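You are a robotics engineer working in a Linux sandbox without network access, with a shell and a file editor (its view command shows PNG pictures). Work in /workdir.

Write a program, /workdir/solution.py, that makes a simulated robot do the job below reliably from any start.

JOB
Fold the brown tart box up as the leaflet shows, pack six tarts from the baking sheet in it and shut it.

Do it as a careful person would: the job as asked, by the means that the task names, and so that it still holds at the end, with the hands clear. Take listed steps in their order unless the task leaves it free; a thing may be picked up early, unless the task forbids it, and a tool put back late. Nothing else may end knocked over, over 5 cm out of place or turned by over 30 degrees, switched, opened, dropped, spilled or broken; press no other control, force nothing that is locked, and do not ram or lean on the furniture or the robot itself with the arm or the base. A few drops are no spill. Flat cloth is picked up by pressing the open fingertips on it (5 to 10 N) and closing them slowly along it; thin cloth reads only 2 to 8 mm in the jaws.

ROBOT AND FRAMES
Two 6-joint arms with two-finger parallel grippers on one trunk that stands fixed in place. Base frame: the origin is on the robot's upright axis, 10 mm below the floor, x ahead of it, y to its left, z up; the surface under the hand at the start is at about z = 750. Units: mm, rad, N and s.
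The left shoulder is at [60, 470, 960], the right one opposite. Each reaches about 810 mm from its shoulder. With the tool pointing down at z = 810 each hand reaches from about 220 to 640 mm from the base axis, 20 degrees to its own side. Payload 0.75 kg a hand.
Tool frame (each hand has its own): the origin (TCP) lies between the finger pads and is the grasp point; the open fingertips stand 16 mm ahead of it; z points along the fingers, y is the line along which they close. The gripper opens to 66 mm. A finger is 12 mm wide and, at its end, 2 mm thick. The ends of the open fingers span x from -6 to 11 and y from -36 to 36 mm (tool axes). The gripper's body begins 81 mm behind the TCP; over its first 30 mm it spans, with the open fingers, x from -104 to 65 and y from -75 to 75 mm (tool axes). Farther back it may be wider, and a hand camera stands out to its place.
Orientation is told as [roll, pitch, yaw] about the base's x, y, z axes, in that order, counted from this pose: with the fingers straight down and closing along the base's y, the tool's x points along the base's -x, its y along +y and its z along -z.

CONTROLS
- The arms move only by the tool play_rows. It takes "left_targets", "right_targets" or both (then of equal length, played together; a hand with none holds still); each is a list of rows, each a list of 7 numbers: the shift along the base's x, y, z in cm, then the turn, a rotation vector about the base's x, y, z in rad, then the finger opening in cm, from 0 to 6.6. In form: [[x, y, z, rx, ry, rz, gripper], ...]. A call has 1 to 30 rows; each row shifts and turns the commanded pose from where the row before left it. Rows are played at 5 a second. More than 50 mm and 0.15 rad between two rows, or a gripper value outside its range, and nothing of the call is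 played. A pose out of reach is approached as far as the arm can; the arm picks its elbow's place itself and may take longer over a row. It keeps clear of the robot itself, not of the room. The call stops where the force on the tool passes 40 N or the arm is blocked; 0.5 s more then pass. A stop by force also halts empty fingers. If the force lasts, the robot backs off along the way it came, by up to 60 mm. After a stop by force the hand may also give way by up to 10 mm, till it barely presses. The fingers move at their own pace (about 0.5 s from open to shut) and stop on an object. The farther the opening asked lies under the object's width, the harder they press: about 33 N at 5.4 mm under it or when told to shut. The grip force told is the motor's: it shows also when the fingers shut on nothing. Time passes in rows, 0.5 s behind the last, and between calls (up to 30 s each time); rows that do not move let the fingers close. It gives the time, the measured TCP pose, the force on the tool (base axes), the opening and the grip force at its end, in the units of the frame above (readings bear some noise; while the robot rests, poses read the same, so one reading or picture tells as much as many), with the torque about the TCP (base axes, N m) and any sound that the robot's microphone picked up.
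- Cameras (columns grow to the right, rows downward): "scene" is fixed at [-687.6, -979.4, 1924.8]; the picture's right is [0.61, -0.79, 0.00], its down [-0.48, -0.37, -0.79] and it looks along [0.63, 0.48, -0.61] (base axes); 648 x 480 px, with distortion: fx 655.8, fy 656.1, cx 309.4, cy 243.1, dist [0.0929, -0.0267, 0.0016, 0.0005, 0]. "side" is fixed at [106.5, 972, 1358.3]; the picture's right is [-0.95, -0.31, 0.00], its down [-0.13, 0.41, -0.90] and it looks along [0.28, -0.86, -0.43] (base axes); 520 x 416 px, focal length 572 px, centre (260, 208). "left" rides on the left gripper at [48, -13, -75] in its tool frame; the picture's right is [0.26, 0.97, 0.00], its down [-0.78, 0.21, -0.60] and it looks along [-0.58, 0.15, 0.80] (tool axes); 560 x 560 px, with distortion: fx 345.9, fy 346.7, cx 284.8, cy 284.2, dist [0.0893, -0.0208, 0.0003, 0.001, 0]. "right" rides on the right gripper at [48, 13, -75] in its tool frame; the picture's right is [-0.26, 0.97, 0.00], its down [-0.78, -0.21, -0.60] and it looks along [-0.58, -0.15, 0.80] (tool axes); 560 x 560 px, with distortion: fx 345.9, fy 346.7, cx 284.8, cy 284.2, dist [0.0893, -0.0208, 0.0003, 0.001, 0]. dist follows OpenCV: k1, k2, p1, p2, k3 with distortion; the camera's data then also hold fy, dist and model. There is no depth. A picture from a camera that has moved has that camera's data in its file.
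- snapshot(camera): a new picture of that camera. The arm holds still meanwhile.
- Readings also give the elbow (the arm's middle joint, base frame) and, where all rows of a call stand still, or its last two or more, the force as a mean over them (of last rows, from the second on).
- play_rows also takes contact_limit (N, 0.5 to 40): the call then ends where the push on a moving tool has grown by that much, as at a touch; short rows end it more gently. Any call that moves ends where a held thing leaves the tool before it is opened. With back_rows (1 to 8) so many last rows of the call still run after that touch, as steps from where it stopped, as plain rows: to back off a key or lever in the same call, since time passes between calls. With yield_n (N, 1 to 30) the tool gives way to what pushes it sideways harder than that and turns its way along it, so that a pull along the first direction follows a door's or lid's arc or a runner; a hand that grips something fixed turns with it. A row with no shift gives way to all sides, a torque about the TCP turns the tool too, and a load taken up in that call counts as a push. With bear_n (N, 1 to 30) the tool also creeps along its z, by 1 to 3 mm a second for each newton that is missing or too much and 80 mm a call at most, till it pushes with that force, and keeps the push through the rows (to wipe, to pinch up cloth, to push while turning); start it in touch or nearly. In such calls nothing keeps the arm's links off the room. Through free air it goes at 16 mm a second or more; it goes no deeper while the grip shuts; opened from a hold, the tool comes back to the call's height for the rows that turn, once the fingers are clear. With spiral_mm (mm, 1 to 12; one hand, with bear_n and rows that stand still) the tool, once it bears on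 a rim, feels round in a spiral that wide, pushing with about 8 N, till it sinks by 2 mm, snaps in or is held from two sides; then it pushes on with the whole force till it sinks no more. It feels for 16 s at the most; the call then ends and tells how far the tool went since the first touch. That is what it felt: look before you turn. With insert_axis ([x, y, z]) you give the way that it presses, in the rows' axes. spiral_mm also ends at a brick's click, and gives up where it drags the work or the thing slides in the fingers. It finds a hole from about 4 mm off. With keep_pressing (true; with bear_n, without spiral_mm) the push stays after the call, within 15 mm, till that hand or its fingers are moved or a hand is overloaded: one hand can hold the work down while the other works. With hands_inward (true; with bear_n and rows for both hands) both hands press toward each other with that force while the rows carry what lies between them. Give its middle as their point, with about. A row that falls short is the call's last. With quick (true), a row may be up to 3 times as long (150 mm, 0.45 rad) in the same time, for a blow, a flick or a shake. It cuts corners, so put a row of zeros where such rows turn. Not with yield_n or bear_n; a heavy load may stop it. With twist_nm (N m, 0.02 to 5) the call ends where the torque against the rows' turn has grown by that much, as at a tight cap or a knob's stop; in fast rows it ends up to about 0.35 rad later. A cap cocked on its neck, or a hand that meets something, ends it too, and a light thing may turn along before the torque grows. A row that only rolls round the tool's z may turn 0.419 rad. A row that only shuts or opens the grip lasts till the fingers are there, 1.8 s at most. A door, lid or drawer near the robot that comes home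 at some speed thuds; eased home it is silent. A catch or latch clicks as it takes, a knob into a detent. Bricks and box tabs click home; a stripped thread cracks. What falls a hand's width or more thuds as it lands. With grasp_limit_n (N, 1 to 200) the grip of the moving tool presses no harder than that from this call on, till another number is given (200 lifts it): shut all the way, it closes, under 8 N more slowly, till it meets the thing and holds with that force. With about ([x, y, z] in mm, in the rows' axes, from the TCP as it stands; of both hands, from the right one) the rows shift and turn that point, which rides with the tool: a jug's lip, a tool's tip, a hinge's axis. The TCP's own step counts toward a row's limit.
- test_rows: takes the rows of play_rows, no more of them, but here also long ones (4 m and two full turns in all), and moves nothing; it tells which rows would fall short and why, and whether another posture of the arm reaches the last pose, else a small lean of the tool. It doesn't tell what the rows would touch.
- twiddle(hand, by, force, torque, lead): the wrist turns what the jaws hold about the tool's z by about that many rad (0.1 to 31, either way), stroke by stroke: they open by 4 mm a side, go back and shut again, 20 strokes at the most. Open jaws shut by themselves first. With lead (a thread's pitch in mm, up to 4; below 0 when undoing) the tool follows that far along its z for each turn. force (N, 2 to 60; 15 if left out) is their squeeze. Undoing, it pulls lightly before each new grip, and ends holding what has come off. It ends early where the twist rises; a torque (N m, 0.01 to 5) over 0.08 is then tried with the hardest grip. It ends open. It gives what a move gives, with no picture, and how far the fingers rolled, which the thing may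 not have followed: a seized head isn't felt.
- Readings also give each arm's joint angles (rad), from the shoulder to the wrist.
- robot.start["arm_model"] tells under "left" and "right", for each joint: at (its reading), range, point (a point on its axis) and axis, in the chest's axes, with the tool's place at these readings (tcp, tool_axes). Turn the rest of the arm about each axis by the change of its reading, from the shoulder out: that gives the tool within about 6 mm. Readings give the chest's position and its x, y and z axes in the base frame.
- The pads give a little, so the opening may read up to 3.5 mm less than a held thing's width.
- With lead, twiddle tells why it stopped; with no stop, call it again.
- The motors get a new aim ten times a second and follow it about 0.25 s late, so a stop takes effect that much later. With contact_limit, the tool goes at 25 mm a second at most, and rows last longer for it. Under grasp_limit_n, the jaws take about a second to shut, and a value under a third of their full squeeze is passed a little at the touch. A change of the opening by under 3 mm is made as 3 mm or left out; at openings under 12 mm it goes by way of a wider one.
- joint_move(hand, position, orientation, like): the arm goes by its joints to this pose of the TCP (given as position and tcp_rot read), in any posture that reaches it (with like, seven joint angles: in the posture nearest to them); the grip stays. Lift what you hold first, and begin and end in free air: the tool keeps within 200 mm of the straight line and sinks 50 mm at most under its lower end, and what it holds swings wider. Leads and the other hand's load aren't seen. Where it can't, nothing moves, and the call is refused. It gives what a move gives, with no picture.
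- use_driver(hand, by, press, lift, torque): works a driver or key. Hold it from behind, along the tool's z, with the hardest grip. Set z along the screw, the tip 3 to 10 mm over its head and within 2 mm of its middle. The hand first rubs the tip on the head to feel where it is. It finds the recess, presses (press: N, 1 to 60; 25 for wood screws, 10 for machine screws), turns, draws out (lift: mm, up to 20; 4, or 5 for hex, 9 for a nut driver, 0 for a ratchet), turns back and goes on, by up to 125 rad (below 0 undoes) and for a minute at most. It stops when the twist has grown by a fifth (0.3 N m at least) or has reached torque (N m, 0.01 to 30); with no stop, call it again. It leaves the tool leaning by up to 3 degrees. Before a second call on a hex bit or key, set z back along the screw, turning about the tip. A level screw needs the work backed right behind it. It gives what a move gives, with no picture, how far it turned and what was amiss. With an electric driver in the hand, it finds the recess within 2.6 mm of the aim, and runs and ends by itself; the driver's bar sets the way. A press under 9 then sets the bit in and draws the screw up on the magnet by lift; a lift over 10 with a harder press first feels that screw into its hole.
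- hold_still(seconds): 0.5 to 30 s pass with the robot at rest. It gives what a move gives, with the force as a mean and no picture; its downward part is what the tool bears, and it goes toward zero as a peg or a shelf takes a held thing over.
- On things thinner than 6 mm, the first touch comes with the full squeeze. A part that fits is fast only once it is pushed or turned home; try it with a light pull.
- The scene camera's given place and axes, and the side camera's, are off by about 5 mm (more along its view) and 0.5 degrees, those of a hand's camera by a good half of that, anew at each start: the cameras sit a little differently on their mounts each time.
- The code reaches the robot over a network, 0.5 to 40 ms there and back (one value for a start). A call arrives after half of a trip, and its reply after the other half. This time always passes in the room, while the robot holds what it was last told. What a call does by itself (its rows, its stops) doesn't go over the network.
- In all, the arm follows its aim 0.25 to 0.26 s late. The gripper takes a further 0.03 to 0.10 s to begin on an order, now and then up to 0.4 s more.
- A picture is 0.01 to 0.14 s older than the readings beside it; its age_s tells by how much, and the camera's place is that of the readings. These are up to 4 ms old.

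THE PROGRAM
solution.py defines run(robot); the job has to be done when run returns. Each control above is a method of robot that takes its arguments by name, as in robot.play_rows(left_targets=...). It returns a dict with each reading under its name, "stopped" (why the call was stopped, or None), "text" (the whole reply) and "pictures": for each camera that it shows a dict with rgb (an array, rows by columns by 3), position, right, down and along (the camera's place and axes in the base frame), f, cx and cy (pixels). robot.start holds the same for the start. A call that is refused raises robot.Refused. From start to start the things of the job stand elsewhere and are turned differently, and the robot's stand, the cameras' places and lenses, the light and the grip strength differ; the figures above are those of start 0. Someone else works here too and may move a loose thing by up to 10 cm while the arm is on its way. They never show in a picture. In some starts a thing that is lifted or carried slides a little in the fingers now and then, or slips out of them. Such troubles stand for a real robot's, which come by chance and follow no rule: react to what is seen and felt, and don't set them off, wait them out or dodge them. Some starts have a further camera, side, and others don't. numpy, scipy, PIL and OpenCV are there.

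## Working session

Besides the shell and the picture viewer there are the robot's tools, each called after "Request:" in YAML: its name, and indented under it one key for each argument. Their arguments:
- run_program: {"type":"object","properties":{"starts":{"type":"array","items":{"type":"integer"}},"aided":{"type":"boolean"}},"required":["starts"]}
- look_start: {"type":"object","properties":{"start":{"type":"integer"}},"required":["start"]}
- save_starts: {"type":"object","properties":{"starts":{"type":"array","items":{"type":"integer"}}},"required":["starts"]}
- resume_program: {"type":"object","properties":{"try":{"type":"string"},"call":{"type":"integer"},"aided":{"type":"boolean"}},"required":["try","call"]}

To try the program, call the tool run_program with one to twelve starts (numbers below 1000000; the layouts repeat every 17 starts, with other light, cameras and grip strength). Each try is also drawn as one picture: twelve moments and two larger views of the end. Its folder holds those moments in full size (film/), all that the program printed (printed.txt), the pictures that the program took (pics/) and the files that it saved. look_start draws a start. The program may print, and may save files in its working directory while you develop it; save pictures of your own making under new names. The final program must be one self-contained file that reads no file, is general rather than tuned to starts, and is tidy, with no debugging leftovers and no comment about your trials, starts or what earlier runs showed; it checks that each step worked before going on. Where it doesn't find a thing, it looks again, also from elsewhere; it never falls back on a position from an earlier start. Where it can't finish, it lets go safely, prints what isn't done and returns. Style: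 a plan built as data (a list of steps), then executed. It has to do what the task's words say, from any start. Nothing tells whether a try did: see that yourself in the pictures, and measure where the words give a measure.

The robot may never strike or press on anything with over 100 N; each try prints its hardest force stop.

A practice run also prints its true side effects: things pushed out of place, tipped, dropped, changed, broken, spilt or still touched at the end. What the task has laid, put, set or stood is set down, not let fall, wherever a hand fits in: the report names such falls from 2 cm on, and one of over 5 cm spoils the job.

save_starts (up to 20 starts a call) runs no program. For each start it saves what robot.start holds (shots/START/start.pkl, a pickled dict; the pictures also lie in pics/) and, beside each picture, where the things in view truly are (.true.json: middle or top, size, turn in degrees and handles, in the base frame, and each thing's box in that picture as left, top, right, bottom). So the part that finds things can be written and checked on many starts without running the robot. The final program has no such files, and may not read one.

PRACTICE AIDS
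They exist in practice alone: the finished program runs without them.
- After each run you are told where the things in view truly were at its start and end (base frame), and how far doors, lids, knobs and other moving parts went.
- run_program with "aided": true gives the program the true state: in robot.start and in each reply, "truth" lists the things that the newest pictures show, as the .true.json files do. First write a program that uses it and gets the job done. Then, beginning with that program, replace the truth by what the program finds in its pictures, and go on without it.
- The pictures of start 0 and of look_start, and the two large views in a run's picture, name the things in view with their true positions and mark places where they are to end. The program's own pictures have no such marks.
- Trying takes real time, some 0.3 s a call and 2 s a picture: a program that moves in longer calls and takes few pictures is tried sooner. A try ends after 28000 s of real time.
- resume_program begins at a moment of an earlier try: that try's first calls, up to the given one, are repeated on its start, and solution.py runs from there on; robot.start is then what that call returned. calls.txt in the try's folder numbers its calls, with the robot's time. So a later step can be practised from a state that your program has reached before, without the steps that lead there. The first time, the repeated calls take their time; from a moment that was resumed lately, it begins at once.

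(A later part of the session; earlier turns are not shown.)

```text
truly, at the start (base frame, mm): brown tart box middle [441.0, -288.0, 742.0], turned -169.0 degrees; tart middle [383.0, 31.0, 755.0], turned 153.0 degrees; brown tart box inside top [441.0, -290.0, 743.0], turned -169.0 degrees; tart middle [462.0, 38.0, 755.0], turned 79.0 degrees; tart middle [535.0, 128.0, 755.0], turned 42.0 degrees; tart middle [376.0, 115.0, 755.0], turned -170.0 degrees; tart middle [542.0, 45.0, 755.0], turned 5.0 degrees; tart middle [455.0, 122.0, 755.0], turned 116.0 degrees; brown tart box right front ear middle [290.0, -208.0, 742.0], turned to -0.0 degrees (shut 90.0, open 0.0); brown tart box front wall middle [420.0, -183.0, 742.0], turned to -0.0 degrees (shut 90.0, open 0.0); baking sheet middle [459.0, 80.0, 746.0], turned 95.0 degrees; brown tart box right side middle [311.0, -314.0, 742.0], turned to 0.0 degrees (shut 90.0, open 0.0); brown tart box wall top middle [414.0, -155.0, 742.0], turned to -0.0 degrees (shut 90.0, open 0.0); brown tart box inner wall middle [409.0, -127.0, 742.0], turned to -0.0 degrees (shut 90.0, open 0.0); brown tart box right back ear middle [332.0, -418.0, 742.0], turned to 0.0 degrees (shut 90.0, open 0.0); brown tart box back wall middle [461.0, -393.0, 742.0], turned to -0.0 degrees (shut 90.0, open 0.0)
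truly, at the end (base frame, mm): brown tart box middle [357.0, -120.0, 742.0], turned 179.0 degrees; tart middle [420.0, -164.0, 754.0], turned 121.0 degrees; brown tart box inside top [357.0, -122.0, 743.0], turned 179.0 degrees; tart middle [294.0, -155.0, 754.0], turned 44.0 degrees; tart middle [360.0, -155.0, 754.0], turned 60.0 degrees; tart middle [418.0, -97.0, 754.0], turned 57.0 degrees; tart middle [295.0, -95.0, 754.0], turned -47.0 degrees; tart middle [357.0, -92.0, 754.0], turned -173.0 degrees; tart box leaflet middle [758.0, -393.0, 873.0], turned -89.0 degrees; brown tart box left back ear middle [434.0, -200.0, 768.0], turned to 89.4 degrees (shut 90.0, open 0.0); brown tart box back wall middle [356.0, -203.0, 768.0], turned to 87.6 degrees (shut 90.0, open 0.0); brown tart box left lid wing middle [459.0, -127.0, 771.0], turned to 90.3 degrees (shut 90.0, open 0.0); brown tart box left side middle [464.0, -122.0, 768.0], turned to 89.6 degrees (shut 90.0, open 0.0); brown tart box lid middle [357.0, -127.0, 791.0], turned to 94.2 degrees (shut 90.0, open 0.0); brown tart box right back ear middle [278.0, -197.0, 768.0], turned to 89.5 degrees (shut 90.0, open 0.0); brown tart box right lid wing middle [255.0, -123.0, 771.0], turned to 88.6 degrees (shut 90.0, open 0.0)
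truly, parts that move: brown tart box right front ear turns from 90 (shut) to 0 (open) degrees: -0 at the start, -52.7 to 144.7 on the way, 89.6 at the end; brown tart box front wall turns from 90 (shut) to 0 (open) degrees: -0 at the start, -1 to 90.6 on the way, 89.5 at the end; brown tart box right side turns from 90 (shut) to 0 (open) degrees: 0 at the start, 0 to 153.6 on the way, 89.6 at the end; brown tart box wall top turns from 90 (shut) to 0 (open) degrees: -0 at the start, -2.7 to 82.3 on the way, 80.7 at the end; brown tart box inner wall turns from 90 (shut) to 0 (open) degrees: -0 at the start, -0 to 147.5 on the way, 98.4 at the end; brown tart box right back ear turns from 90 (shut) to 0 (open) degrees: 0 at the start, -52.7 to 167.9 on the way, 89.5 at the end; brown tart box back wall turns from 90 (shut) to 0 (open) degrees: -0 at the start, -0.4 to 88.8 on the way, 87.6 at the end; brown tart box left front ear turns from 90 (shut) to 0 (open) degrees: -0 at the start, -20.8 to 138.8 on the way, 89.6 at the end

start 144: the program ran to its end; ended at 2712 s after 1671 calls; force stops 0; side effects: none; picture: runs/094_start144/film.png
truly, at the start (base frame, mm): brown tart box middle [441.0, -288.0, 742.0], turned -169.0 degrees; tart middle [383.0, 32.0, 755.0], turned 153.0 degrees; brown tart box inside top [441.0, -290.0, 743.0], turned -169.0 degrees; tart middle [462.0, 38.0, 755.0], turned 79.0 degrees; tart middle [535.0, 129.0, 755.0], turned 42.0 degrees; tart middle [376.0, 115.0, 755.0], turned -170.0 degrees; tart middle [542.0, 45.0, 755.0], turned 5.0 degrees; tart middle [455.0, 122.0, 755.0], turned 116.0 degrees; brown tart box front wall middle [420.0, -183.0, 742.0], turned to -0.0 degrees (shut 90.0,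 open 0.0); brown tart box wall top middle [415.0, -154.0, 742.0], turned to -0.0 degrees (shut 90.0, open 0.0); brown tart box left side middle [570.0, -263.0, 742.0], turned to 0.0 degrees (shut 90.0, open 0.0); brown tart box inner wall middle [409.0, -127.0, 742.0], turned to -0.0 degrees (shut 90.0, open 0.0); brown tart box left front ear middle [550.0, -157.0, 742.0], turned to -0.0 degrees (shut 90.0, open 0.0); brown tart box back wall middle [461.0, -393.0, 742.0], turned to -0.0 degrees (shut 90.0, open 0.0); brown tart box right side middle [311.0, -313.0, 742.0], turned to 0.0 degrees (shut 90.0, open 0.0); brown tart box right front ear middle [290.0, -208.0, 742.0], turned to -0.0 degrees (shut 90.0, open 0.0)
truly, at the end (base frame, mm): brown tart box middle [348.0, -111.0, 742.0], turned 174.0 degrees; tart middle [405.0, -157.0, 754.0], turned 168.0 degrees; brown tart box inside top [348.0, -113.0, 743.0], turned 174.0 degrees; tart middle [283.0, -144.0, 754.0], turned 52.0 degrees; tart middle [347.0, -150.0, 754.0], turned 57.0 degrees; tart middle [409.0, -94.0, 754.0], turned -30.0 degrees; tart middle [289.0, -82.0, 754.0], turned -85.0 degrees; tart middle [351.0, -87.0, 754.0], turned 74.0 degrees; brown tart box left back ear middle [417.0, -197.0, 767.0], turned to 89.5 degrees (shut 90.0, open 0.0); tart box leaflet middle [758.0, -392.0, 873.0], turned -89.0 degrees; brown tart box back wall middle [339.0, -193.0, 768.0], turned to 87.7 degrees (shut 90.0, open 0.0); brown tart box left lid wing middle [449.0, -126.0, 770.0], turned to 90.4 degrees (shut 90.0, open 0.0); brown tart box left side middle [454.0, -122.0, 768.0], turned to 90.6 degrees (shut 90.0, open 0.0); brown tart box lid middle [347.0, -118.0, 790.0], turned to 94.8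 degrees (shut 90.0, open 0.0); brown tart box right back ear middle [262.0, -180.0, 768.0], turned to 89.5 degrees (shut 90.0, open 0.0); brown tart box left front ear middle [433.0, -41.0, 767.0], turned to 89.6 degrees (shut 90.0, open 0.0)
truly, parts that move: brown tart box front wall turns from 90 (shut) to 0 (open) degrees: -0 at the start, -0.1 to 90.7 on the way, 89.5 at the end; brown tart box wall top turns from 90 (shut) to 0 (open) degrees: -0 at the start, -0.4 to 83.3 on the way, 81.8 at the end; brown tart box left side turns from 90 (shut) to 0 (open) degrees: 0 at the start, 0 to 151.7 on the way, 90.6 at the end; brown tart box inner wall turns from 90 (shut) to 0 (open) degrees: -0 at the start, -0 to 144.5 on the way, 97.3 at the end; brown tart box left front ear turns from 90 (shut) to 0 (open) degrees: -0 at the start, -47.7 to 140.7 on the way, 89.6 at the end; brown tart box back wall turns from 90 (shut) to 0 (open) degrees: -0 at the start, -0.5 to 90.3 on the way, 87.7 at the end; brown tart box right side turns from 90 (shut) to 0 (open) degrees: 0 at the start, 0 to 155.7 on the way, 89.8 at the end; brown tart box right front ear turns from 90 (shut) to 0 (open) degrees: -0 at the start, -61.2 to 147.5 on the way, 89.6 at the end

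start 121: the program ran to its end; ended at 3255 s after 1950 calls; force stops 3, the hardest at 42 N; side effects: none; picture: runs/094_start121/film.png
truly, at the start (base frame, mm): brown tart box middle [328.0, -305.0, 740.0], turned 156.0 degrees; tart middle [569.0, 31.0, 754.0], turned -89.0 degrees; brown tart box inside top [328.0, -306.0, 741.0], turned 156.0 degrees; tart middle [503.0, -11.0, 754.0], turned -52.0 degrees; tart middle [421.0, 117.0, 754.0], turned 160.0 degrees; tart middle [528.0, 95.0, 754.0], turned -163.0 degrees; tart middle [462.0, 53.0, 754.0], turned -126.0 degrees; tart middle [487.0, 159.0, 754.0], turned 123.0 degrees; brown tart box front wall middle [371.0, -206.0, 740.0], turned to -0.0 degrees (shut 90.0, open 0.0); brown tart box wall top middle [383.0, -180.0, 740.0], turned to -0.0 degrees (shut 90.0, open 0.0); brown tart box left front ear middle [492.0, -259.0, 740.0], turned to -0.0 degrees (shut 90.0, open 0.0); brown tart box inner wall middle [394.0, -154.0, 740.0], turned to -0.0 degrees (shut 90.0, open 0.0); brown tart box left side middle [449.0, -357.0, 740.0], turned to 0.0 degrees (shut 90.0, open 0.0); tart box leaflet middle [644.0, -345.0, 871.0], turned -92.0 degrees; brown tart box right front ear middle [250.0, -153.0, 740.0], turned to -0.0 degrees (shut 90.0, open 0.0); brown tart box back wall middle [285.0, -403.0, 740.0], turned to -0.0 degrees (shut 90.0, open 0.0)
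truly, at the end (base frame, mm): brown tart box middle [317.0, -63.0, 740.0], turned 176.0 degrees; tart middle [376.0, -104.0, 752.0], turned 113.0 degrees; brown tart box inside top [317.0, -64.0, 741.0], turned 176.0 degrees; tart middle [256.0, -95.0, 752.0], turned 153.0 degrees; tart middle [316.0, -98.0, 752.0], turned -152.0 degrees; tart middle [378.0, -42.0, 752.0], turned 150.0 degrees; tart middle [261.0, -39.0, 752.0], turned -150.0 degrees; tart middle [321.0, -36.0, 752.0], turned 39.0 degrees; brown tart box left lid wing middle [406.0, -279.0, 769.0], turned to 90.8 degrees (shut 90.0, open 0.0); tart box leaflet middle [644.0, -345.0, 871.0], turned -92.0 degrees; brown tart box lid flap middle [299.0, -357.0, 773.0], turned to 57.9 degrees (shut 90.0, open 0.0); brown tart box lid middle [304.0, -271.0, 750.0], turned to -2.2 degrees (shut 90.0, open 0.0); brown tart box left back ear middle [390.0, -143.0, 765.0], turned to 94.2 degrees (shut 90.0, open 0.0); brown tart box right lid wing middle [205.0, -267.0, 769.0], turned to 98.6 degrees (shut 90.0, open 0.0); brown tart box back wall middle [311.0, -170.0, 742.0], turned to 5.7 degrees (shut 90.0, open 0.0); brown tart box left side middle [423.0, -69.0, 765.0], turned to 90.2 degrees (shut 90.0, open 0.0)
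truly, parts that move: brown tart box front wall turns from 90 (shut) to 0 (open) degrees: -0 at the start, -0.4 to 90.6 on the way, 89.5 at the end; brown tart box wall top turns from 90 (shut) to 0 (open) degrees: -0 at the start, -0.3 to 82.2 on the way, 81.4 at the end; brown tart box left front ear turns from 90 (shut) to 0 (open) degrees: -0 at the start, -14.5 to 133.2 on the way, 89.6 at the end; brown tart box inner wall turns from 90 (shut) to 0 (open) degrees: -0 at the start, -0 to 139.3 on the way, 97.7 at the end; brown tart box left side turns from 90 (shut) to 0 (open) degrees: 0 at the start, 0 to 141.6 on the way, 90.2 at the end; brown tart box right front ear turns from 90 (shut) to 0 (open) degrees: -0 at the start, -18.2 to 141.3 on the way, 89.6 at the end; brown tart box back wall turns from 90 (shut) to 0 (open) degrees: -0 at the start, -0.7 to 28.8 on the way, 5.7 at the end; brown tart box lid turns from 90 (shut) to 0 (open) degrees: 0 at the start, -2.2 to 7.5 on the way, -2.2 at the end

start 123: the program ran to its end; ended at 3387 s after 2004 calls; force stops 1, the hardest at 40 N; side effects: none; picture: runs/094_start123/film.png
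truly, at the start (base frame, mm): brown tart box middle [330.0, -244.0, 735.0], turned 155.0 degrees; tart middle [431.0, 163.0, 749.0], turned 138.0 degrees; brown tart box inside top [330.0, -245.0, 737.0], turned 155.0 degrees; tart middle [353.0, 201.0, 749.0], turned 175.0 degrees; tart middle [398.0, 93.0, 749.0], turned -148.0 degrees; tart middle [319.0, 131.0, 749.0], turned -111.0 degrees; tart middle [465.0, 233.0, 749.0], turned 64.0 degrees; tart middle [386.0, 271.0, 749.0], turned 101.0 degrees; baking sheet middle [392.0, 182.0, 739.0], turned 154.0 degrees; brown tart box right front ear middle [255.0, -91.0, 735.0], turned to -0.0 degrees (shut 90.0, open 0.0); brown tart box wall top middle [387.0, -120.0, 735.0], turned to -0.0 degrees (shut 90.0, open 0.0); brown tart box front wall middle [375.0, -146.0, 735.0], turned to -0.0 degrees (shut 90.0, open 0.0); brown tart box right side middle [210.0, -189.0, 735.0], turned to 0.0 degrees (shut 90.0, open 0.0); brown tart box inner wall middle [399.0, -94.0, 735.0], turned to -0.0 degrees (shut 90.0, open 0.0); brown tart box right back ear middle [166.0, -286.0, 735.0], turned to 0.0 degrees (shut 90.0, open 0.0); brown tart box left front ear middle [495.0, -201.0, 735.0], turned to -0.0 degrees (shut 90.0, open 0.0)
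truly, at the end (base frame, mm): brown tart box middle [322.0, -52.0, 735.0], turned 175.0 degrees; tart middle [379.0, -93.0, 748.0], turned -131.0 degrees; brown tart box inside top [322.0, -54.0, 737.0], turned 175.0 degrees; tart middle [261.0, -81.0, 748.0], turned 22.0 degrees; tart middle [320.0, -86.0, 748.0], turned -155.0 degrees; tart middle [384.0, -30.0, 748.0], turned 128.0 degrees; tart middle [266.0, -21.0, 748.0], turned 65.0 degrees; tart middle [328.0, -24.0, 748.0], turned -147.0 degrees; tart box leaflet middle [624.0, -282.0, 866.0], turned -91.0 degrees; brown tart box left back ear middle [393.0, -137.0, 761.0], turned to 89.6 degrees (shut 90.0, open 0.0); brown tart box back wall middle [315.0, -134.0, 761.0], turned to 87.7 degrees (shut 90.0, open 0.0); brown tart box left lid wing middle [423.0, -65.0, 764.0], turned to 90.5 degrees (shut 90.0, open 0.0); brown tart box left side middle [429.0, -61.0, 761.0], turned to 89.6 degrees (shut 90.0, open 0.0); baking sheet middle [392.0, 182.0, 739.0], turned 154.0 degrees; brown tart box lid middle [322.0, -59.0, 784.0], turned to 94.2 degrees (shut 90.0, open 0.0); brown tart box left front ear middle [406.0, 19.0, 761.0], turned to 89.6 degrees (shut 90.0, open 0.0)
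truly, parts that move: brown tart box right front ear turns from 90 (shut) to 0 (open) degrees: -0 at the start, -46.3 to 148.4 on the way, 89.6 at the end; brown tart box wall top turns from 90 (shut) to 0 (open) degrees: -0 at the start, -0.5 to 80.5 on the way, 80.1 at the end; brown tart box front wall turns from 90 (shut) to 0 (open) degrees: -0 at the start, -0.5 to 90.6 on the way, 89.5 at the end; brown tart box right side turns from 90 (shut) to 0 (open) degrees: 0 at the start, 0 to 151.3 on the way, 91 at the end; brown tart box inner wall turns from 90 (shut) to 0 (open) degrees: -0 at the start, -0 to 137.2 on the way, 99 at the end; brown tart box right back ear turns from 90 (shut) to 0 (open) degrees: 0 at the start, -46.3 to 164.6 on the way, 89.5 at the end; brown tart box left front ear turns from 90 (shut) to 0 (open) degrees: -0 at the start, -40.6 to 137.2 on the way, 89.6 at the end; brown tart box back wall turns from 90 (shut) to 0 (open) degrees: -0 at the start, -0.5 to 89.9 on the way, 87.7 at the end

start 125: the program ran to its end; ended at 2975 s after 1837 calls; force stops 2, the hardest at 48 N; side effects: none; picture: runs/094_start125/film.png
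truly, at the start (base frame, mm): brown tart box middle [261.0, -219.0, 747.0], turned -179.0 degrees; tart middle [373.0, 194.0, 760.0], turned -57.0 degrees; brown tart box inside top [261.0, -221.0, 749.0], turned -179.0 degrees; tart middle [422.0, 251.0, 760.0], turned 17.0 degrees; tart middle [391.0, 80.0, 760.0], turned -94.0 degrees; tart middle [488.0, 194.0, 760.0], turned 54.0 degrees; tart middle [324.0, 137.0, 760.0], turned -131.0 degrees; tart middle [440.0, 137.0, 760.0], turned -20.0 degrees; brown tart box left front ear middle [392.0, -110.0, 747.0], turned to -0.0 degrees (shut 90.0, open 0.0); brown tart box wall top middle [259.0, -83.0, 747.0], turned to -0.0 degrees (shut 90.0, open 0.0); brown tart box front wall middle [260.0, -112.0, 747.0], turned to -0.0 degrees (shut 90.0, open 0.0); brown tart box inner wall middle [259.0, -55.0, 747.0], turned to -0.0 degrees (shut 90.0, open 0.0); brown tart box left side middle [393.0, -217.0, 747.0], turned to 0.0 degrees (shut 90.0, open 0.0); baking sheet middle [406.0, 166.0, 751.0], turned -41.0 degrees; brown tart box left back ear middle [395.0, -324.0, 747.0], turned to 0.0 degrees (shut 90.0, open 0.0); brown tart box back wall middle [263.0, -327.0, 747.0], turned to -0.0 degrees (shut 90.0, open 0.0)
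truly, at the end (base frame, mm): brown tart box middle [328.0, -70.0, 747.0], turned -175.0 degrees; tart middle [392.0, -104.0, 759.0], turned -35.0 degrees; brown tart box inside top [328.0, -72.0, 749.0], turned -175.0 degrees; tart middle [272.0, -112.0, 759.0], turned 171.0 degrees; tart middle [332.0, -105.0, 759.0], turned 95.0 degrees; tart middle [383.0, -37.0, 759.0], turned 18.0 degrees; tart middle [266.0, -49.0, 759.0], turned -10.0 degrees; tart middle [324.0, -43.0, 759.0], turned -174.0 degrees; tart box leaflet middle [645.0, -244.0, 879.0], turned -86.0 degrees; brown tart box left back ear middle [412.0, -141.0, 773.0], turned to 89.9 degrees (shut 90.0, open 0.0); brown tart box back wall middle [335.0, -152.0, 773.0], turned to 87.7 degrees (shut 90.0, open 0.0); brown tart box left lid wing middle [430.0, -66.0, 775.0], turned to 89.5 degrees (shut 90.0, open 0.0); baking sheet middle [406.0, 166.0, 751.0], turned -40.0 degrees; brown tart box left side middle [434.0, -61.0, 773.0], turned to 89.7 degrees (shut 90.0, open 0.0); brown tart box lid middle [328.0, -77.0, 795.0], turned to 94.8 degrees (shut 90.0, open 0.0); brown tart box right lid wing middle [229.0, -83.0, 775.0], turned to 97.4 degrees (shut 90.0, open 0.0)
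truly, parts that move: brown tart box left front ear turns from 90 (shut) to 0 (open) degrees: -0 at the start, -29.1 to 133 on the way, 89.6 at the end; brown tart box wall top turns from 90 (shut) to 0 (open) degrees: -0 at the start, -0.4 to 81.9 on the way, 80.8 at the end; brown tart box front wall turns from 90 (shut) to 0 (open) degrees: -0 at the start, -0.1 to 90.6 on the way, 89.5 at the end; brown tart box inner wall turns from 90 (shut) to 0 (open) degrees: -0 at the start, -0 to 146 on the way, 98.3 at the end; brown tart box left side turns from 90 (shut) to 0 (open) degrees: 0 at the start, 0 to 147.2 on the way, 89.7 at the end; brown tart box left back ear turns from 90 (shut) to 0 (open) degrees: 0 at the start, -29.1 to 161.5 on the way, 89.9 at the end; brown tart box back wall turns from 90 (shut) to 0 (open) degrees: -0 at the start, -1.2 to 90.2 on the way, 87.7 at the end; brown tart box lid turns from 90 (shut) to 0 (open) degrees: 0 at the start, -1.4 to 94.8 on the way, 94.8 at the end

start 126: the program ran to its end; ended at 2575 s after 1564 calls; force stops 1, the hardest at 40 N; side effects: none; picture: runs/094_start126/film.png
truly, at the start (base frame, mm): brown tart box middle [359.0, -227.0, 742.0], turned -173.0 degrees; tart middle [471.0, 154.0, 755.0], turned -17.0 degrees; brown tart box inside top [359.0, -229.0, 743.0], turned -173.0 degrees; tart middle [420.0, 87.0, 755.0], turned -91.0 degrees; tart middle [453.0, 274.0, 755.0], turned 20.0 degrees; tart middle [401.0, 207.0, 755.0], turned -54.0 degrees; tart middle [350.0, 140.0, 755.0], turned -128.0 degrees; tart middle [523.0, 220.0, 755.0], turned 57.0 degrees; baking sheet middle [436.0, 180.0, 745.0], turned -38.0 degrees; brown tart box front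 wall middle [347.0, -121.0, 742.0], turned to -0.0 degrees (shut 90.0, open 0.0); brown tart box wall top middle [343.0, -92.0, 742.0], turned to -0.0 degrees (shut 90.0, open 0.0); brown tart box inner wall middle [340.0, -64.0, 742.0], turned to -0.0 degrees (shut 90.0, open 0.0); brown tart box right front ear middle [216.0, -136.0, 742.0], turned to -0.0 degrees (shut 90.0, open 0.0); brown tart box left front ear middle [478.0, -105.0, 742.0], turned to -0.0 degrees (shut 90.0, open 0.0); brown tart box right side middle [228.0, -243.0, 742.0], turned to 0.0 degrees (shut 90.0, open 0.0); brown tart box left side middle [491.0, -212.0, 742.0], turned to 0.0 degrees (shut 90.0, open 0.0)
truly, at the end (base frame, mm): brown tart box middle [438.0, -369.0, 742.0], turned -174.0 degrees; tart middle [471.0, 154.0, 755.0], turned -17.0 degrees; brown tart box inside top [438.0, -371.0, 743.0], turned -174.0 degrees; tart middle [420.0, 87.0, 755.0], turned -91.0 degrees; tart middle [453.0, 274.0, 755.0], turned 20.0 degrees; tart middle [401.0, 207.0, 755.0], turned -54.0 degrees; tart middle [350.0, 140.0, 755.0], turned -128.0 degrees; tart middle [523.0, 220.0, 755.0], turned 57.0 degrees; brown tart box left back ear middle [524.0, -443.0, 768.0], turned to 82.7 degrees (shut 90.0, open 0.0); brown tart box left lid wing middle [557.0, -571.0, 761.0], turned to 99.6 degrees (shut 90.0, open 0.0); brown tart box left side middle [544.0, -359.0, 767.0], turned to 89.0 degrees (shut 90.0, open 0.0); brown tart box back wall middle [448.0, -476.0, 742.0], turned to -0.0 degrees (shut 90.0, open 0.0); tart box leaflet middle [660.0, -320.0, 873.0], turned -85.0 degrees; brown tart box right back ear middle [368.0, -458.0, 767.0], turned to 82.0 degrees (shut 90.0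, open 0.0); brown tart box lid middle [458.0, -577.0, 742.0], turned to 0.0 degrees (shut 90.0, open 0.0); brown tart box wall top middle [430.0, -291.0, 793.0], turned to 79.7 degrees (shut 90.0, open 0.0)
truly, parts that move: brown tart box front wall turns from 90 (shut) to 0 (open) degrees: -0 at the start, -0.1 to 90.6 on the way, 89.5 at the end; brown tart box wall top turns from 90 (shut) to 0 (open) degrees: -0 at the start, -0.4 to 80.1 on the way, 79.7 at the end; brown tart box inner wall turns from 90 (shut) to 0 (open) degrees: -0 at the start, -0 to 143.3 on the way, 99.4 at the end; brown tart box right front ear turns from 90 (shut) to 0 (open) degrees: -0 at the start, -27.9 to 147.1 on the way, 89.6 at the end; brown tart box left front ear turns from 90 (shut) to 0 (open) degrees: -0 at the start, -23.3 to 135.2 on the way, 89.6 at the end; brown tart box right side turns from 90 (shut) to 0 (open) degrees: 0 at the start, 0 to 146.4 on the way, 90.4 at the end; brown tart box left side turns from 90 (shut) to 0 (open) degrees: 0 at the start, 0 to 144.6 on the way, 89 at the end; brown tart box back wall turns from 90 (shut) to 0 (open) degrees: -0 at the start, -0.2 to 0.5 on the way, -0 at the end

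start 124: the program ran to its end; ended at 2463 s after 1534 calls; force stops 1, the hardest at 51 N; side effects: none; picture: runs/094_start124/film.png
truly, at the start (base frame, mm): brown tart box middle [398.0, -130.0, 742.0], turned -178.0 degrees; tart middle [464.0, 312.0, 754.0], turned 78.0 degrees; brown tart box inside top [398.0, -132.0, 743.0], turned -178.0 degrees; tart middle [568.0, 271.0, 754.0], turned 41.0 degrees; tart middle [594.0, 202.0, 754.0], turned -33.0 degrees; tart middle [543.0, 341.0, 754.0], turned 115.0 degrees; tart middle [515.0, 173.0, 754.0], turned -70.0 degrees; tart middle [489.0, 243.0, 754.0], turned 4.0 degrees; brown tart box front wall middle [395.0, -23.0, 742.0], turned to -0.0 degrees (shut 90.0, open 0.0); brown tart box right side middle [266.0, -135.0, 742.0], turned to 0.0 degrees (shut 90.0, open 0.0); brown tart box wall top middle [394.0, 6.0, 742.0], turned to -0.0 degrees (shut 90.0, open 0.0); brown tart box right front ear middle [263.0, -27.0, 742.0], turned to -0.0 degrees (shut 90.0, open 0.0); brown tart box inner wall middle [393.0, 34.0, 742.0], turned to -0.0 degrees (shut 90.0, open 0.0); brown tart box back wall middle [401.0, -238.0, 742.0], turned to -0.0 degrees (shut 90.0, open 0.0); brown tart box right back ear middle [269.0, -241.0, 742.0], turned to 0.0 degrees (shut 90.0, open 0.0); brown tart box left side middle [530.0, -126.0, 742.0], turned to 0.0 degrees (shut 90.0, open 0.0)
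truly, at the end (base frame, mm): brown tart box middle [349.0, -40.0, 742.0], turned 180.0 degrees; tart middle [411.0, -79.0, 753.0], turned 78.0 degrees; brown tart box inside top [349.0, -41.0, 743.0], turned 180.0 degrees; tart middle [289.0, -76.0, 753.0], turned 34.0 degrees; tart middle [350.0, -76.0, 753.0], turned 2.0 degrees; tart middle [410.0, -17.0, 753.0], turned 40.0 degrees; tart middle [292.0, -15.0, 753.0], turned 56.0 degrees; tart middle [350.0, -15.0, 753.0], turned -61.0 degrees; brown tart box left back ear middle [427.0, -118.0, 767.0], turned to 89.5 degrees (shut 90.0, open 0.0); brown tart box back wall middle [349.0, -122.0, 767.0], turned to 87.6 degrees (shut 90.0, open 0.0); tart box leaflet middle [782.0, -207.0, 873.0], turned -96.0 degrees; brown tart box left lid wing middle [450.0, -44.0, 771.0], turned to 90.9 degrees (shut 90.0, open 0.0); brown tart box left side middle [455.0, -40.0, 767.0], turned to 89.5 degrees (shut 90.0, open 0.0); brown tart box lid middle [349.0, -47.0, 791.0], turned to 93.6 degrees (shut 90.0, open 0.0); brown tart box right back ear middle [271.0, -118.0, 767.0], turned to 89.5 degrees (shut 90.0, open 0.0); baking sheet middle [529.0, 257.0, 745.0], turned 20.0 degrees
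truly, parts that move: brown tart box front wall turns from 90 (shut) to 0 (open) degrees: -0 at the start, -0.3 to 91.9 on the way, 89.5 at the end; brown tart box right side turns from 90 (shut) to 0 (open) degrees: 0 at the start, 0 to 143.2 on the way, 89.9 at the end; brown tart box wall top turns from 90 (shut) to 0 (open) degrees: -0 at the start, -0.4 to 80.9 on the way, 80.6 at the end; brown tart box right front ear turns from 90 (shut) to 0 (open) degrees: -0 at the start, -19.1 to 130.9 on the way, 89.6 at the end; brown tart box inner wall turns from 90 (shut) to 0 (open) degrees: -0 at the start, -0 to 142.1 on the way, 98.5 at the end; brown tart box back wall turns from 90 (shut) to 0 (open) degrees: -0 at the start, -0.1 to 90.5 on the way, 87.6 at the end; brown tart box right back ear turns from 90 (shut) to 0 (open) degrees: 0 at the start, -19.1 to 166.9 on the way, 89.5 at the end; brown tart box left side turns from 90 (shut) to 0 (open) degrees: 0 at the start, 0 to 146.7 on the way, 89.5 at the end

start 129: the program ran to its end; ended at 2639 s after 1653 calls; force stops 1, the hardest at 47 N; side effects: none; picture: runs/094_start129/film.png
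truly, at the start (base frame, mm): brown tart box middle [362.0, -92.0, 747.0], turned -152.0 degrees; tart middle [402.0, 257.0, 760.0], turned -14.0 degrees; brown tart box inside top [363.0, -94.0, 748.0], turned -152.0 degrees; tart middle [283.0, 237.0, 760.0], turned -125.0 degrees; tart middle [450.0, 326.0, 760.0], turned 60.0 degrees; tart middle [331.0, 306.0, 760.0], turned -51.0 degrees; tart middle [378.0, 375.0, 760.0], turned 23.0 degrees; tart middle [354.0, 187.0, 760.0], turned -88.0 degrees; brown tart box front wall middle [313.0, 3.0, 747.0], turned to -0.0 degrees (shut 90.0, open 0.0); brown tart box wall top middle [299.0, 29.0, 747.0], turned to -0.0 degrees (shut 90.0, open 0.0); brown tart box inner wall middle [286.0, 54.0, 747.0], turned to -0.0 degrees (shut 90.0, open 0.0); brown tart box right front ear middle [196.0, -58.0, 747.0], turned to -0.0 degrees (shut 90.0, open 0.0); baking sheet middle [366.0, 281.0, 750.0], turned -35.0 degrees; brown tart box right side middle [245.0, -153.0, 747.0], turned to 0.0 degrees (shut 90.0, open 0.0); brown tart box left front ear middle [430.0, 64.0, 747.0], turned to -0.0 degrees (shut 90.0, open 0.0); brown tart box left side middle [480.0, -31.0, 747.0], turned to 0.0 degrees (shut 90.0, open 0.0)
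truly, at the end (base frame, mm): brown tart box middle [353.0, -28.0, 747.0], turned 179.0 degrees; tart middle [414.0, -65.0, 759.0], turned -31.0 degrees; brown tart box inside top [353.0, -29.0, 748.0], turned 179.0 degrees; tart middle [290.0, -59.0, 759.0], turned -95.0 degrees; tart middle [353.0, -63.0, 759.0], turned 24.0 degrees; tart middle [412.0, -4.0, 759.0], turned -125.0 degrees; tart middle [294.0, 0.0, 759.0], turned 60.0 degrees; tart middle [355.0, -3.0, 759.0], turned -88.0 degrees; baking sheet middle [366.0, 281.0, 750.0], turned -35.0 degrees; brown tart box left back ear middle [429.0, -108.0, 773.0], turned to 89.8 degrees (shut 90.0, open 0.0); tart box leaflet middle [722.0, -177.0, 878.0], turned -94.0 degrees; brown tart box back wall middle [351.0, -110.0, 772.0], turned to 87.7 degrees (shut 90.0, open 0.0); brown tart box left lid wing middle [455.0, -34.0, 776.0], turned to 90.1 degrees (shut 90.0, open 0.0); brown tart box left side middle [460.0, -30.0, 772.0], turned to 89.5 degrees (shut 90.0, open 0.0); brown tart box lid middle [353.0, -35.0, 795.0], turned to 94.1 degrees (shut 90.0, open 0.0); brown tart box right back ear middle [273.0, -104.0, 772.0], turned to 89.5 degrees (shut 90.0, open 0.0)
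truly, parts that move: brown tart box front wall turns from 90 (shut) to 0 (open) degrees: -0 at the start, -0.1 to 90.6 on the way, 89.5 at the end; brown tart box wall top turns from 90 (shut) to 0 (open) degrees: -0 at the start, -0.4 to 79.9 on the way, 79.5 at the end; brown tart box inner wall turns from 90 (shut) to 0 (open) degrees: -0 at the start, -0 to 142.3 on the way, 99.6 at the end; brown tart box right front ear turns from 90 (shut) to 0 (open) degrees: -0 at the start, -39.7 to 148.4 on the way, 89.6 at the end; brown tart box right side turns from 90 (shut) to 0 (open) degrees: 0 at the start, 0 to 149.6 on the way, 90.2 at the end; brown tart box left front ear turns from 90 (shut) to 0 (open) degrees: -0 at the start, -52.7 to 134.1 on the way, 89.6 at the end; brown tart box left side turns from 90 (shut) to 0 (open) degrees: 0 at the start, 0 to 153.3 on the way, 89.5 at the end; brown tart box right back ear turns from 90 (shut) to 0 (open) degrees: 0 at the start, -39.7 to 159.9 on the way, 89.5 at the end

start 132: the program ran to its end; ended at 2595 s after 1620 calls; force stops 0; side effects: none; picture: runs/094_start132/film.png
truly, at the start (base frame, mm): brown tart box middle [447.0, -168.0, 733.0], turned 175.0 degrees; tart middle [484.0, 215.0, 745.0], turned 15.0 degrees; brown tart box inside top [447.0, -169.0, 734.0], turned 175.0 degrees; tart middle [492.0, 292.0, 745.0], turned 89.0 degrees; tart middle [477.0, 138.0, 745.0], turned -59.0 degrees; tart middle [406.0, 300.0, 745.0], turned 52.0 degrees; tart middle [391.0, 146.0, 745.0], turned -96.0 degrees; tart middle [399.0, 223.0, 745.0], turned -22.0 degrees; brown tart box right front ear middle [326.0, -48.0, 733.0], turned to -0.0 degrees (shut 90.0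, open 0.0); brown tart box right side middle [316.0, -155.0, 733.0], turned to 0.0 degrees (shut 90.0, open 0.0); brown tart box front wall middle [457.0, -61.0, 733.0], turned to -0.0 degrees (shut 90.0, open 0.0); brown tart box wall top middle [460.0, -32.0, 733.0], turned to -0.0 degrees (shut 90.0, open 0.0); brown tart box inner wall middle [463.0, -4.0, 733.0], turned to -0.0 degrees (shut 90.0, open 0.0); brown tart box right back ear middle [306.0, -261.0, 733.0], turned to 0.0 degrees (shut 90.0, open 0.0); baking sheet middle [441.0, 219.0, 736.0], turned -6.0 degrees; brown tart box back wall middle [437.0, -274.0, 733.0], turned to -0.0 degrees (shut 90.0, open 0.0)
truly, at the end (base frame, mm): brown tart box middle [354.0, -45.0, 733.0], turned 179.0 degrees; tart middle [414.0, -83.0, 745.0], turned 88.0 degrees; brown tart box inside top [354.0, -46.0, 734.0], turned 179.0 degrees; tart middle [292.0, -79.0, 745.0], turned -102.0 degrees; tart middle [354.0, -82.0, 745.0], turned 62.0 degrees; tart middle [413.0, -19.0, 745.0], turned 15.0 degrees; tart middle [292.0, -18.0, 745.0], turned -58.0 degrees; tart middle [353.0, -18.0, 745.0], turned -87.0 degrees; brown tart box left back ear middle [431.0, -124.0, 759.0], turned to 89.5 degrees (shut 90.0, open 0.0); brown tart box back wall middle [353.0, -127.0, 759.0], turned to 87.6 degrees (shut 90.0, open 0.0); brown tart box left lid wing middle [456.0, -50.0, 763.0], turned to 90.2 degrees (shut 90.0, open 0.0); baking sheet middle [441.0, 219.0, 736.0], turned -6.0 degrees; brown tart box left side middle [461.0, -46.0, 759.0], turned to 89.4 degrees (shut 90.0, open 0.0); brown tart box lid middle [354.0, -52.0, 782.0], turned to 93.5 degrees (shut 90.0, open 0.0); brown tart box right back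 ear middle [275.0, -122.0, 758.0], turned to 89.5 degrees (shut 90.0, open 0.0); tart box leaflet middle [796.0, -169.0, 864.0], turned -69.0 degrees
truly, parts that move: brown tart box right front ear turns from 90 (shut) to 0 (open) degrees: -0 at the start, -26.7 to 147.2 on the way, 89.6 at the end; brown tart box right side turns from 90 (shut) to 0 (open) degrees: 0 at the start, 0 to 146 on the way, 90.6 at the end; brown tart box front wall turns from 90 (shut) to 0 (open) degrees: -0 at the start, -0.1 to 90.6 on the way, 89.5 at the end; brown tart box wall top turns from 90 (shut) to 0 (open) degrees: -0 at the start, -1 to 80.6 on the way, 79.9 at the end; brown tart box inner wall turns from 90 (shut) to 0 (open) degrees: -0 at the start, -0 to 147.7 on the way, 99.2 at the end; brown tart box right back ear turns from 90 (shut) to 0 (open) degrees: 0 at the start, -26.6 to 155.4 on the way, 89.5 at the end; brown tart box back wall turns from 90 (shut) to 0 (open) degrees: -0 at the start, -0.4 to 90.5 on the way, 87.6 at the end; brown tart box right lid wing turns from 90 (shut) to 0 (open) degrees: 0 at the start, 0 to 155.9 on the way, 89.2 at the end
```

```bash
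cd /workdir
sed -n '/^-- 18/,$p' runs/094_start121/dbg.txt | grep -v "sight\|grips\|loose\|held\|  set" | cut -c1-150 | tail -32; echo ======; sed -n '/^-- 14/,$p' runs/094_start126/dbg.txt | grep -v glance | cut -c1-130 | sed 's/c2=.*c3=90([0-9]*)//' | tail -30
```

```text
#1587 tarts 1
  glance [ 0.3 -0.1] -0.0 223/257 off [-1. -2.] -0
#1619 tarts 2
  glance [-0.1  0.1] 0.0 213/254 off [-2. -2.] -0
#1651 tarts 3
  glance [0.6 0.4] -0.1 221/254 off [-1. -2.] -1
#1683 tarts 4
  glance [-1.9  0.7] 0.4 215/254 off [-1. -2.] -0
#1715 tarts 5
  glance [-0.5 -0.1] 0.2 228/257 off [-1. -2.] 0
#1759 tarts 6
-- 20 shut the lid #1759 t=2736
  glance [ 0.2 -0.1] -0.5 222/248 off [-1. -2.] -0
  glance [-1.   0.3] -0.0 162/211 off [-2. -2.] -0
#1790 look [318. -68.] -3 550/689 off [-1. -1.] -0 c2=90(82) c3=90(98) c4=6(6) lid=-2(-2) flap=58(58)
  glance [ 0.2 -0.5] -0.0 225/253 off [-1. -2.] -0
  glance [-2.4  2.8] -0.5 162/211 off [-2. -2.] -1
#1822 look [317. -66.] -4 549/686 off [-1. -2.] -1 c2=90(81) c3=90(98) c4=6(6) lid=-3(-2) flap=58(58)
  glance [ 0.  -0.8] -0.0 221/247 off [-1. -3.] -1
  glance [-1.   0.9] -0.0 164/212 off [-2. -2.] -1
#1854 look [316. -66.] -4 545/685 off [-1. -2.] -1 c2=90(81) c3=90(98) c4=6(6) lid=-2(-2) flap=58(58)
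  glance [ 0.2 -0.6] 0.0 218/236 off [-1. -2.] -1
  glance [-1.5  1.3] -0.1 160/207 off [-2. -2.] -1
#1886 look [316. -65.] -4 550/690 off [-1. -2.] -1 c2=90(81) c3=90(98) c4=6(6) lid=-3(-2) flap=58(58)
  glance [ 0.3 -0.2] -0.0 220/247 off [-1. -2.] -1
  glance [-1.4  0.7] -0.1 172/218 off [-2. -2.] -0
#1918 look [316. -65.] -4 551/690 off [-1. -2.] 0 c2=90(81) c3=90(98) c4=6(6) lid=-2(-2) flap=58(58)
  glance [ 0.1 -0.7] -0.0 220/248 off [-1. -2.] 0
  glance [-0.9  0.8] -0.1 160/209 off [-2. -2.] -0
#1950 look [316. -64.] -4 558/691 off [-1. -2.] 0 c2=90(81) c3=90(98) c4=6(6) lid=-3(-2) flap=58(58)
FAILED the fold does not hold
end #1950 t=3255 real 3052 cpu 142
======
-- 14 fold the near wing up #1169 t=1865
  place -60 -> 21 [ 428. -402.] 6 True
  by near side
#1185 look [ 421. -403.] 6 542/612 off [3. 0.] -0  NW=0(0)
#1212 look [ 428. -392.] 5 510/594 off [ 3. -0.] -1  NW=0(0)
#1239 look [ 437. -381.] 4 526/607 off [3. 0.] -1  NW=0(0)
#1266 look [ 445. -372.] 4 531/606 off [ 2. -1.] -0  NW=0(0)
#1294 look [ 448. -364.] 3 503/601 off [3. 0.] -1  NW=0(0)
#1321 look [ 451. -355.] 3 508/610 off [3. 0.] -1  NW=1(0)
  place 5 -> 24 [ 428. -402.] 6 True
  by near side
#1336 look [ 425. -403.] 6 526/602 off [2. 0.] -1  NW=-0(0)
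#1363 look [ 434. -391.] 5 520/606 off [ 3. -0.] -1  NW=0(0)
#1390 look [ 441. -379.] 5 509/601 off [ 3. -1.] -0  NW=0(0)
#1417 look [ 447. -368.] 5 515/615 off [ 3. -1.] -1  NW=1(0)
#1444 look [ 452. -359.] 5 444/557 off [ 2. -0.] -1  NW=1(0)
  place 4 -> 24 [ 428. -408.] 5 True
  by near side
#1459 look [ 427. -407.] 5 519/595 off [ 2. -0.] -1  NW=0(0)
#1486 look [ 434. -397.] 5 503/597 off [ 3. -0.] -1  NW=1(0)
#1512 look [ 437. -385.] 5 512/600 off [ 2. -0.] -1  NW=0(0)
#1538 look [ 442. -375.] 6 504/605 off [ 3. -0.] -0  NW=0(0)
#1564 look [ 441. -369.] 5 522/605 off [ 3. -0.] -1  NW=-0(0)
FAILED the fold does not hold
end #1564 t=2575 real 2489 cpu 119
```

```bash
cd /workdir; sed -n '/^-- 18/,/^-- 19/p' runs/094_start121/dbg.txt | cut -c1-150; sed -n '/^-- 20/,/#1790 look/p' runs/094_start121/det.txt | cut -c1-170 | sed 's/\. / /g; s/  */ /g' | head -16; echo =====;  sed -n '/#1185 look/,/#1239 look/p' runs/094_start126/det.txt | sed 's/\. / /g; s/  */ /g' | cut -c1-130 | head -20
```

```text
-- 18 fold the back wall up #1494 t=2317
  glance [ 0.1 -1.2] 0.1 177/248 off [-1. -4.] -0
  glance [-0.8  0.6] 0.4 141/153 off [-2. -3.] 0
#1517 look [ 404. -248.] -10 714/846 off [-1. -3.] -0 c2=90(82) c3=90(98) c4=29(29)
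-- 19 pack six tarts #1517 t=2376
-- 20 shut the lid #1759 t=2736
 #1760 l0 [-44 74 117.] e [ 1 -2 1.] z [ 93.3 139.9] F [ 6 -7 -4.] g 66/66 0 FS=90 NS=90 box=(319,-67,-3)
 glance [ 0.2 -0.1] -0.5 222/248 off [-1 -2.] -0
 #1763 l1 [-46 79 54.] e [-1 3 -2.] z [54 54.] F [-2 2 16.] g 0/0 22 
 #1764 r2 [ 55 -293 177.] e [ 0 2 -1.] z [177.4 177.4] F [2 0 4.] g 0/0 24 
 #1765 r3 [ 55 -270 49.] e [-0 -1 1.] z [49.5 49.5] F [-5 -1 3.] g 0/0 23 
 #1766 r4 [ 57 -160 164.] e [ 2 -0 3.] z [164 164.] F [-4 -1 -2.] g 0/0 23 
 #1767 r5 [ 56 -21 163.] e [1 1 1.] z [162.8 162.8] F [-6 -7 0.] g 0/0 23 
 #1768 r6 [ 56 25 122.] e [1 1 1.] z [121.5 121.5] F [-6 -6 2.] g 0/0 23 
 #1769 l7 [-45 164 96.] e [ 0 -2 0.] z [ 72.9 119.7] F [ 5 -4 -6.] g 66/66 0 c4=6
 #1770 r8 [54 20 95.] e [-1 0 0.] z [95 95.] F [1 1 3.] g 0/0 23 
 glance [-1 0.3] -0.0 162/211 off [-2 -2.] -0
 #1773 l10 [-50 62 99.] e [-0 -0 1.] z [ 98.6 100.1] F [ 1 -1 2.] g 53/53 0 
 #1774 l11 [-51 59 93.] e [-1 -1 0.] z [88.2 97.7] F [ 7 -10 -2.] g 50/49 0 
 #1775 r12 [ 56 20 114.] e [ 1 -0 -1.] z [114.2 114.2] F [-0 1 -6.] g 0/0 23 
 #1776 r13 [-52 -85 14.] e [-2 -0 0.] z [14.3 14.3] F [-3 -4 4.] g 0/0 24 
=====
#1185 look [ 421 -403.] 6 542/612 off [3 0.] -0 c2=90(80) c3=90(99) NW=0(0)
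 #1186 r0 [-125 -224 76.] e [-3 -0 -2.] z [72.9 79.2] F [ 5 -6 -2.] g 52/52 0 
 glance [-0.2 -1.9] 0.1 195/214 off [ 2 -2.] -0
 #1189 r1 [-127 -222 18.] e [-5 2 -3.] z [15.4 21.5] F [0 0 3.] g 52/52 0 
 #1190 r2 [-128 -222 9.] e [-5 2 -2.] z [ 6.3 12.2] F [ 1 -0 4.] g 52/52 0 O [ 2.7 -1.2 0 ]
 #1191 r3 [-111 -235 6.] e [ 9 -10 3.] z [-0.6 6.9] F [-3 3 6.] g 52/52 1 box=(418,-404,7) O [ 2.7 -1.2 3.1]
 #1192 r4 [-111 -235 5.] e [ 8 -10 2.] z [-0.7 5.4] F [-3 -0 12.] g 52/52 0 
 #1193 r5 [-111 -235 5.] e [ 8 -10 2.] z [-0.9 5 ] F [-5 -1 18.] g 52/52 0 
 #1194 r6 [-111 -235 5.] e [ 8 -10 1.] z [-1 4.5] F [-3 -3 21.] g 52/52 0 
 #1195 r7 [-111 -235 5.] e [ 8 -10 1.] z [-0.9 4 ] F [-4 -1 21.] g 52/52 0 
 #1196 r8 [-111 -235 4.] e [ 8 -10 0.] z [-0.8 3.5] F [-1 -4 16.] g 52/52 0 
 #1197 r9 [-111 -235 4.] e [ 9 -10 -0.] z [-0.9 2.8] F [-1 -3 17.] g 52/52 0 
 #1198 r10 [-112 -234 4.] e [ 8 -9 -1.] z [-0.8 2.2] F [-0 -4 16.] g 52/52 0 box=(418,-403,7)
 #1199 r11 [-112 -232 3.] e [ 7 -7 -2.] z [-1 1.4] F [-0 -3 14.] g 52/52 0 box=(417,-402,6)
 #1200 r12 [-112 -233 3.] e [ 7 -7 -2.] z [-1 0.8] F [-2 -3 15.] g 52/52 0 
 #1201 r13 [-113 -231 3.] e [ 7 -6 -3.] z [-1 0.1] F [-1 -3 12.] g 52/52 0 box=(417,-401,6)
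 #1202 r17 [-117 -231 2.] e [ 2 -6 -3.] z [-1 -0.8] F [-6 -3 17.] g 36/35 4 box=(419,-400,6)
 #1205 r61 [-109 -224 22.] e [ 5 1 -5.] z [ 0.5 38.1] F [10 -5 7.] g 56/57 0 box=(428,-392,7)
 #1206 r62 [-129 -225 79.] e [-3 -0 -1.] z [76.4 76.4] F [ 4 -4 -2.] g 64/66 0 box=(425,-392,6)
#1212 look [ 428 -392.] 5 510/594 off [ 3 -0.] -1 c2=90(80) c3=90(99) NW=0(0)
```

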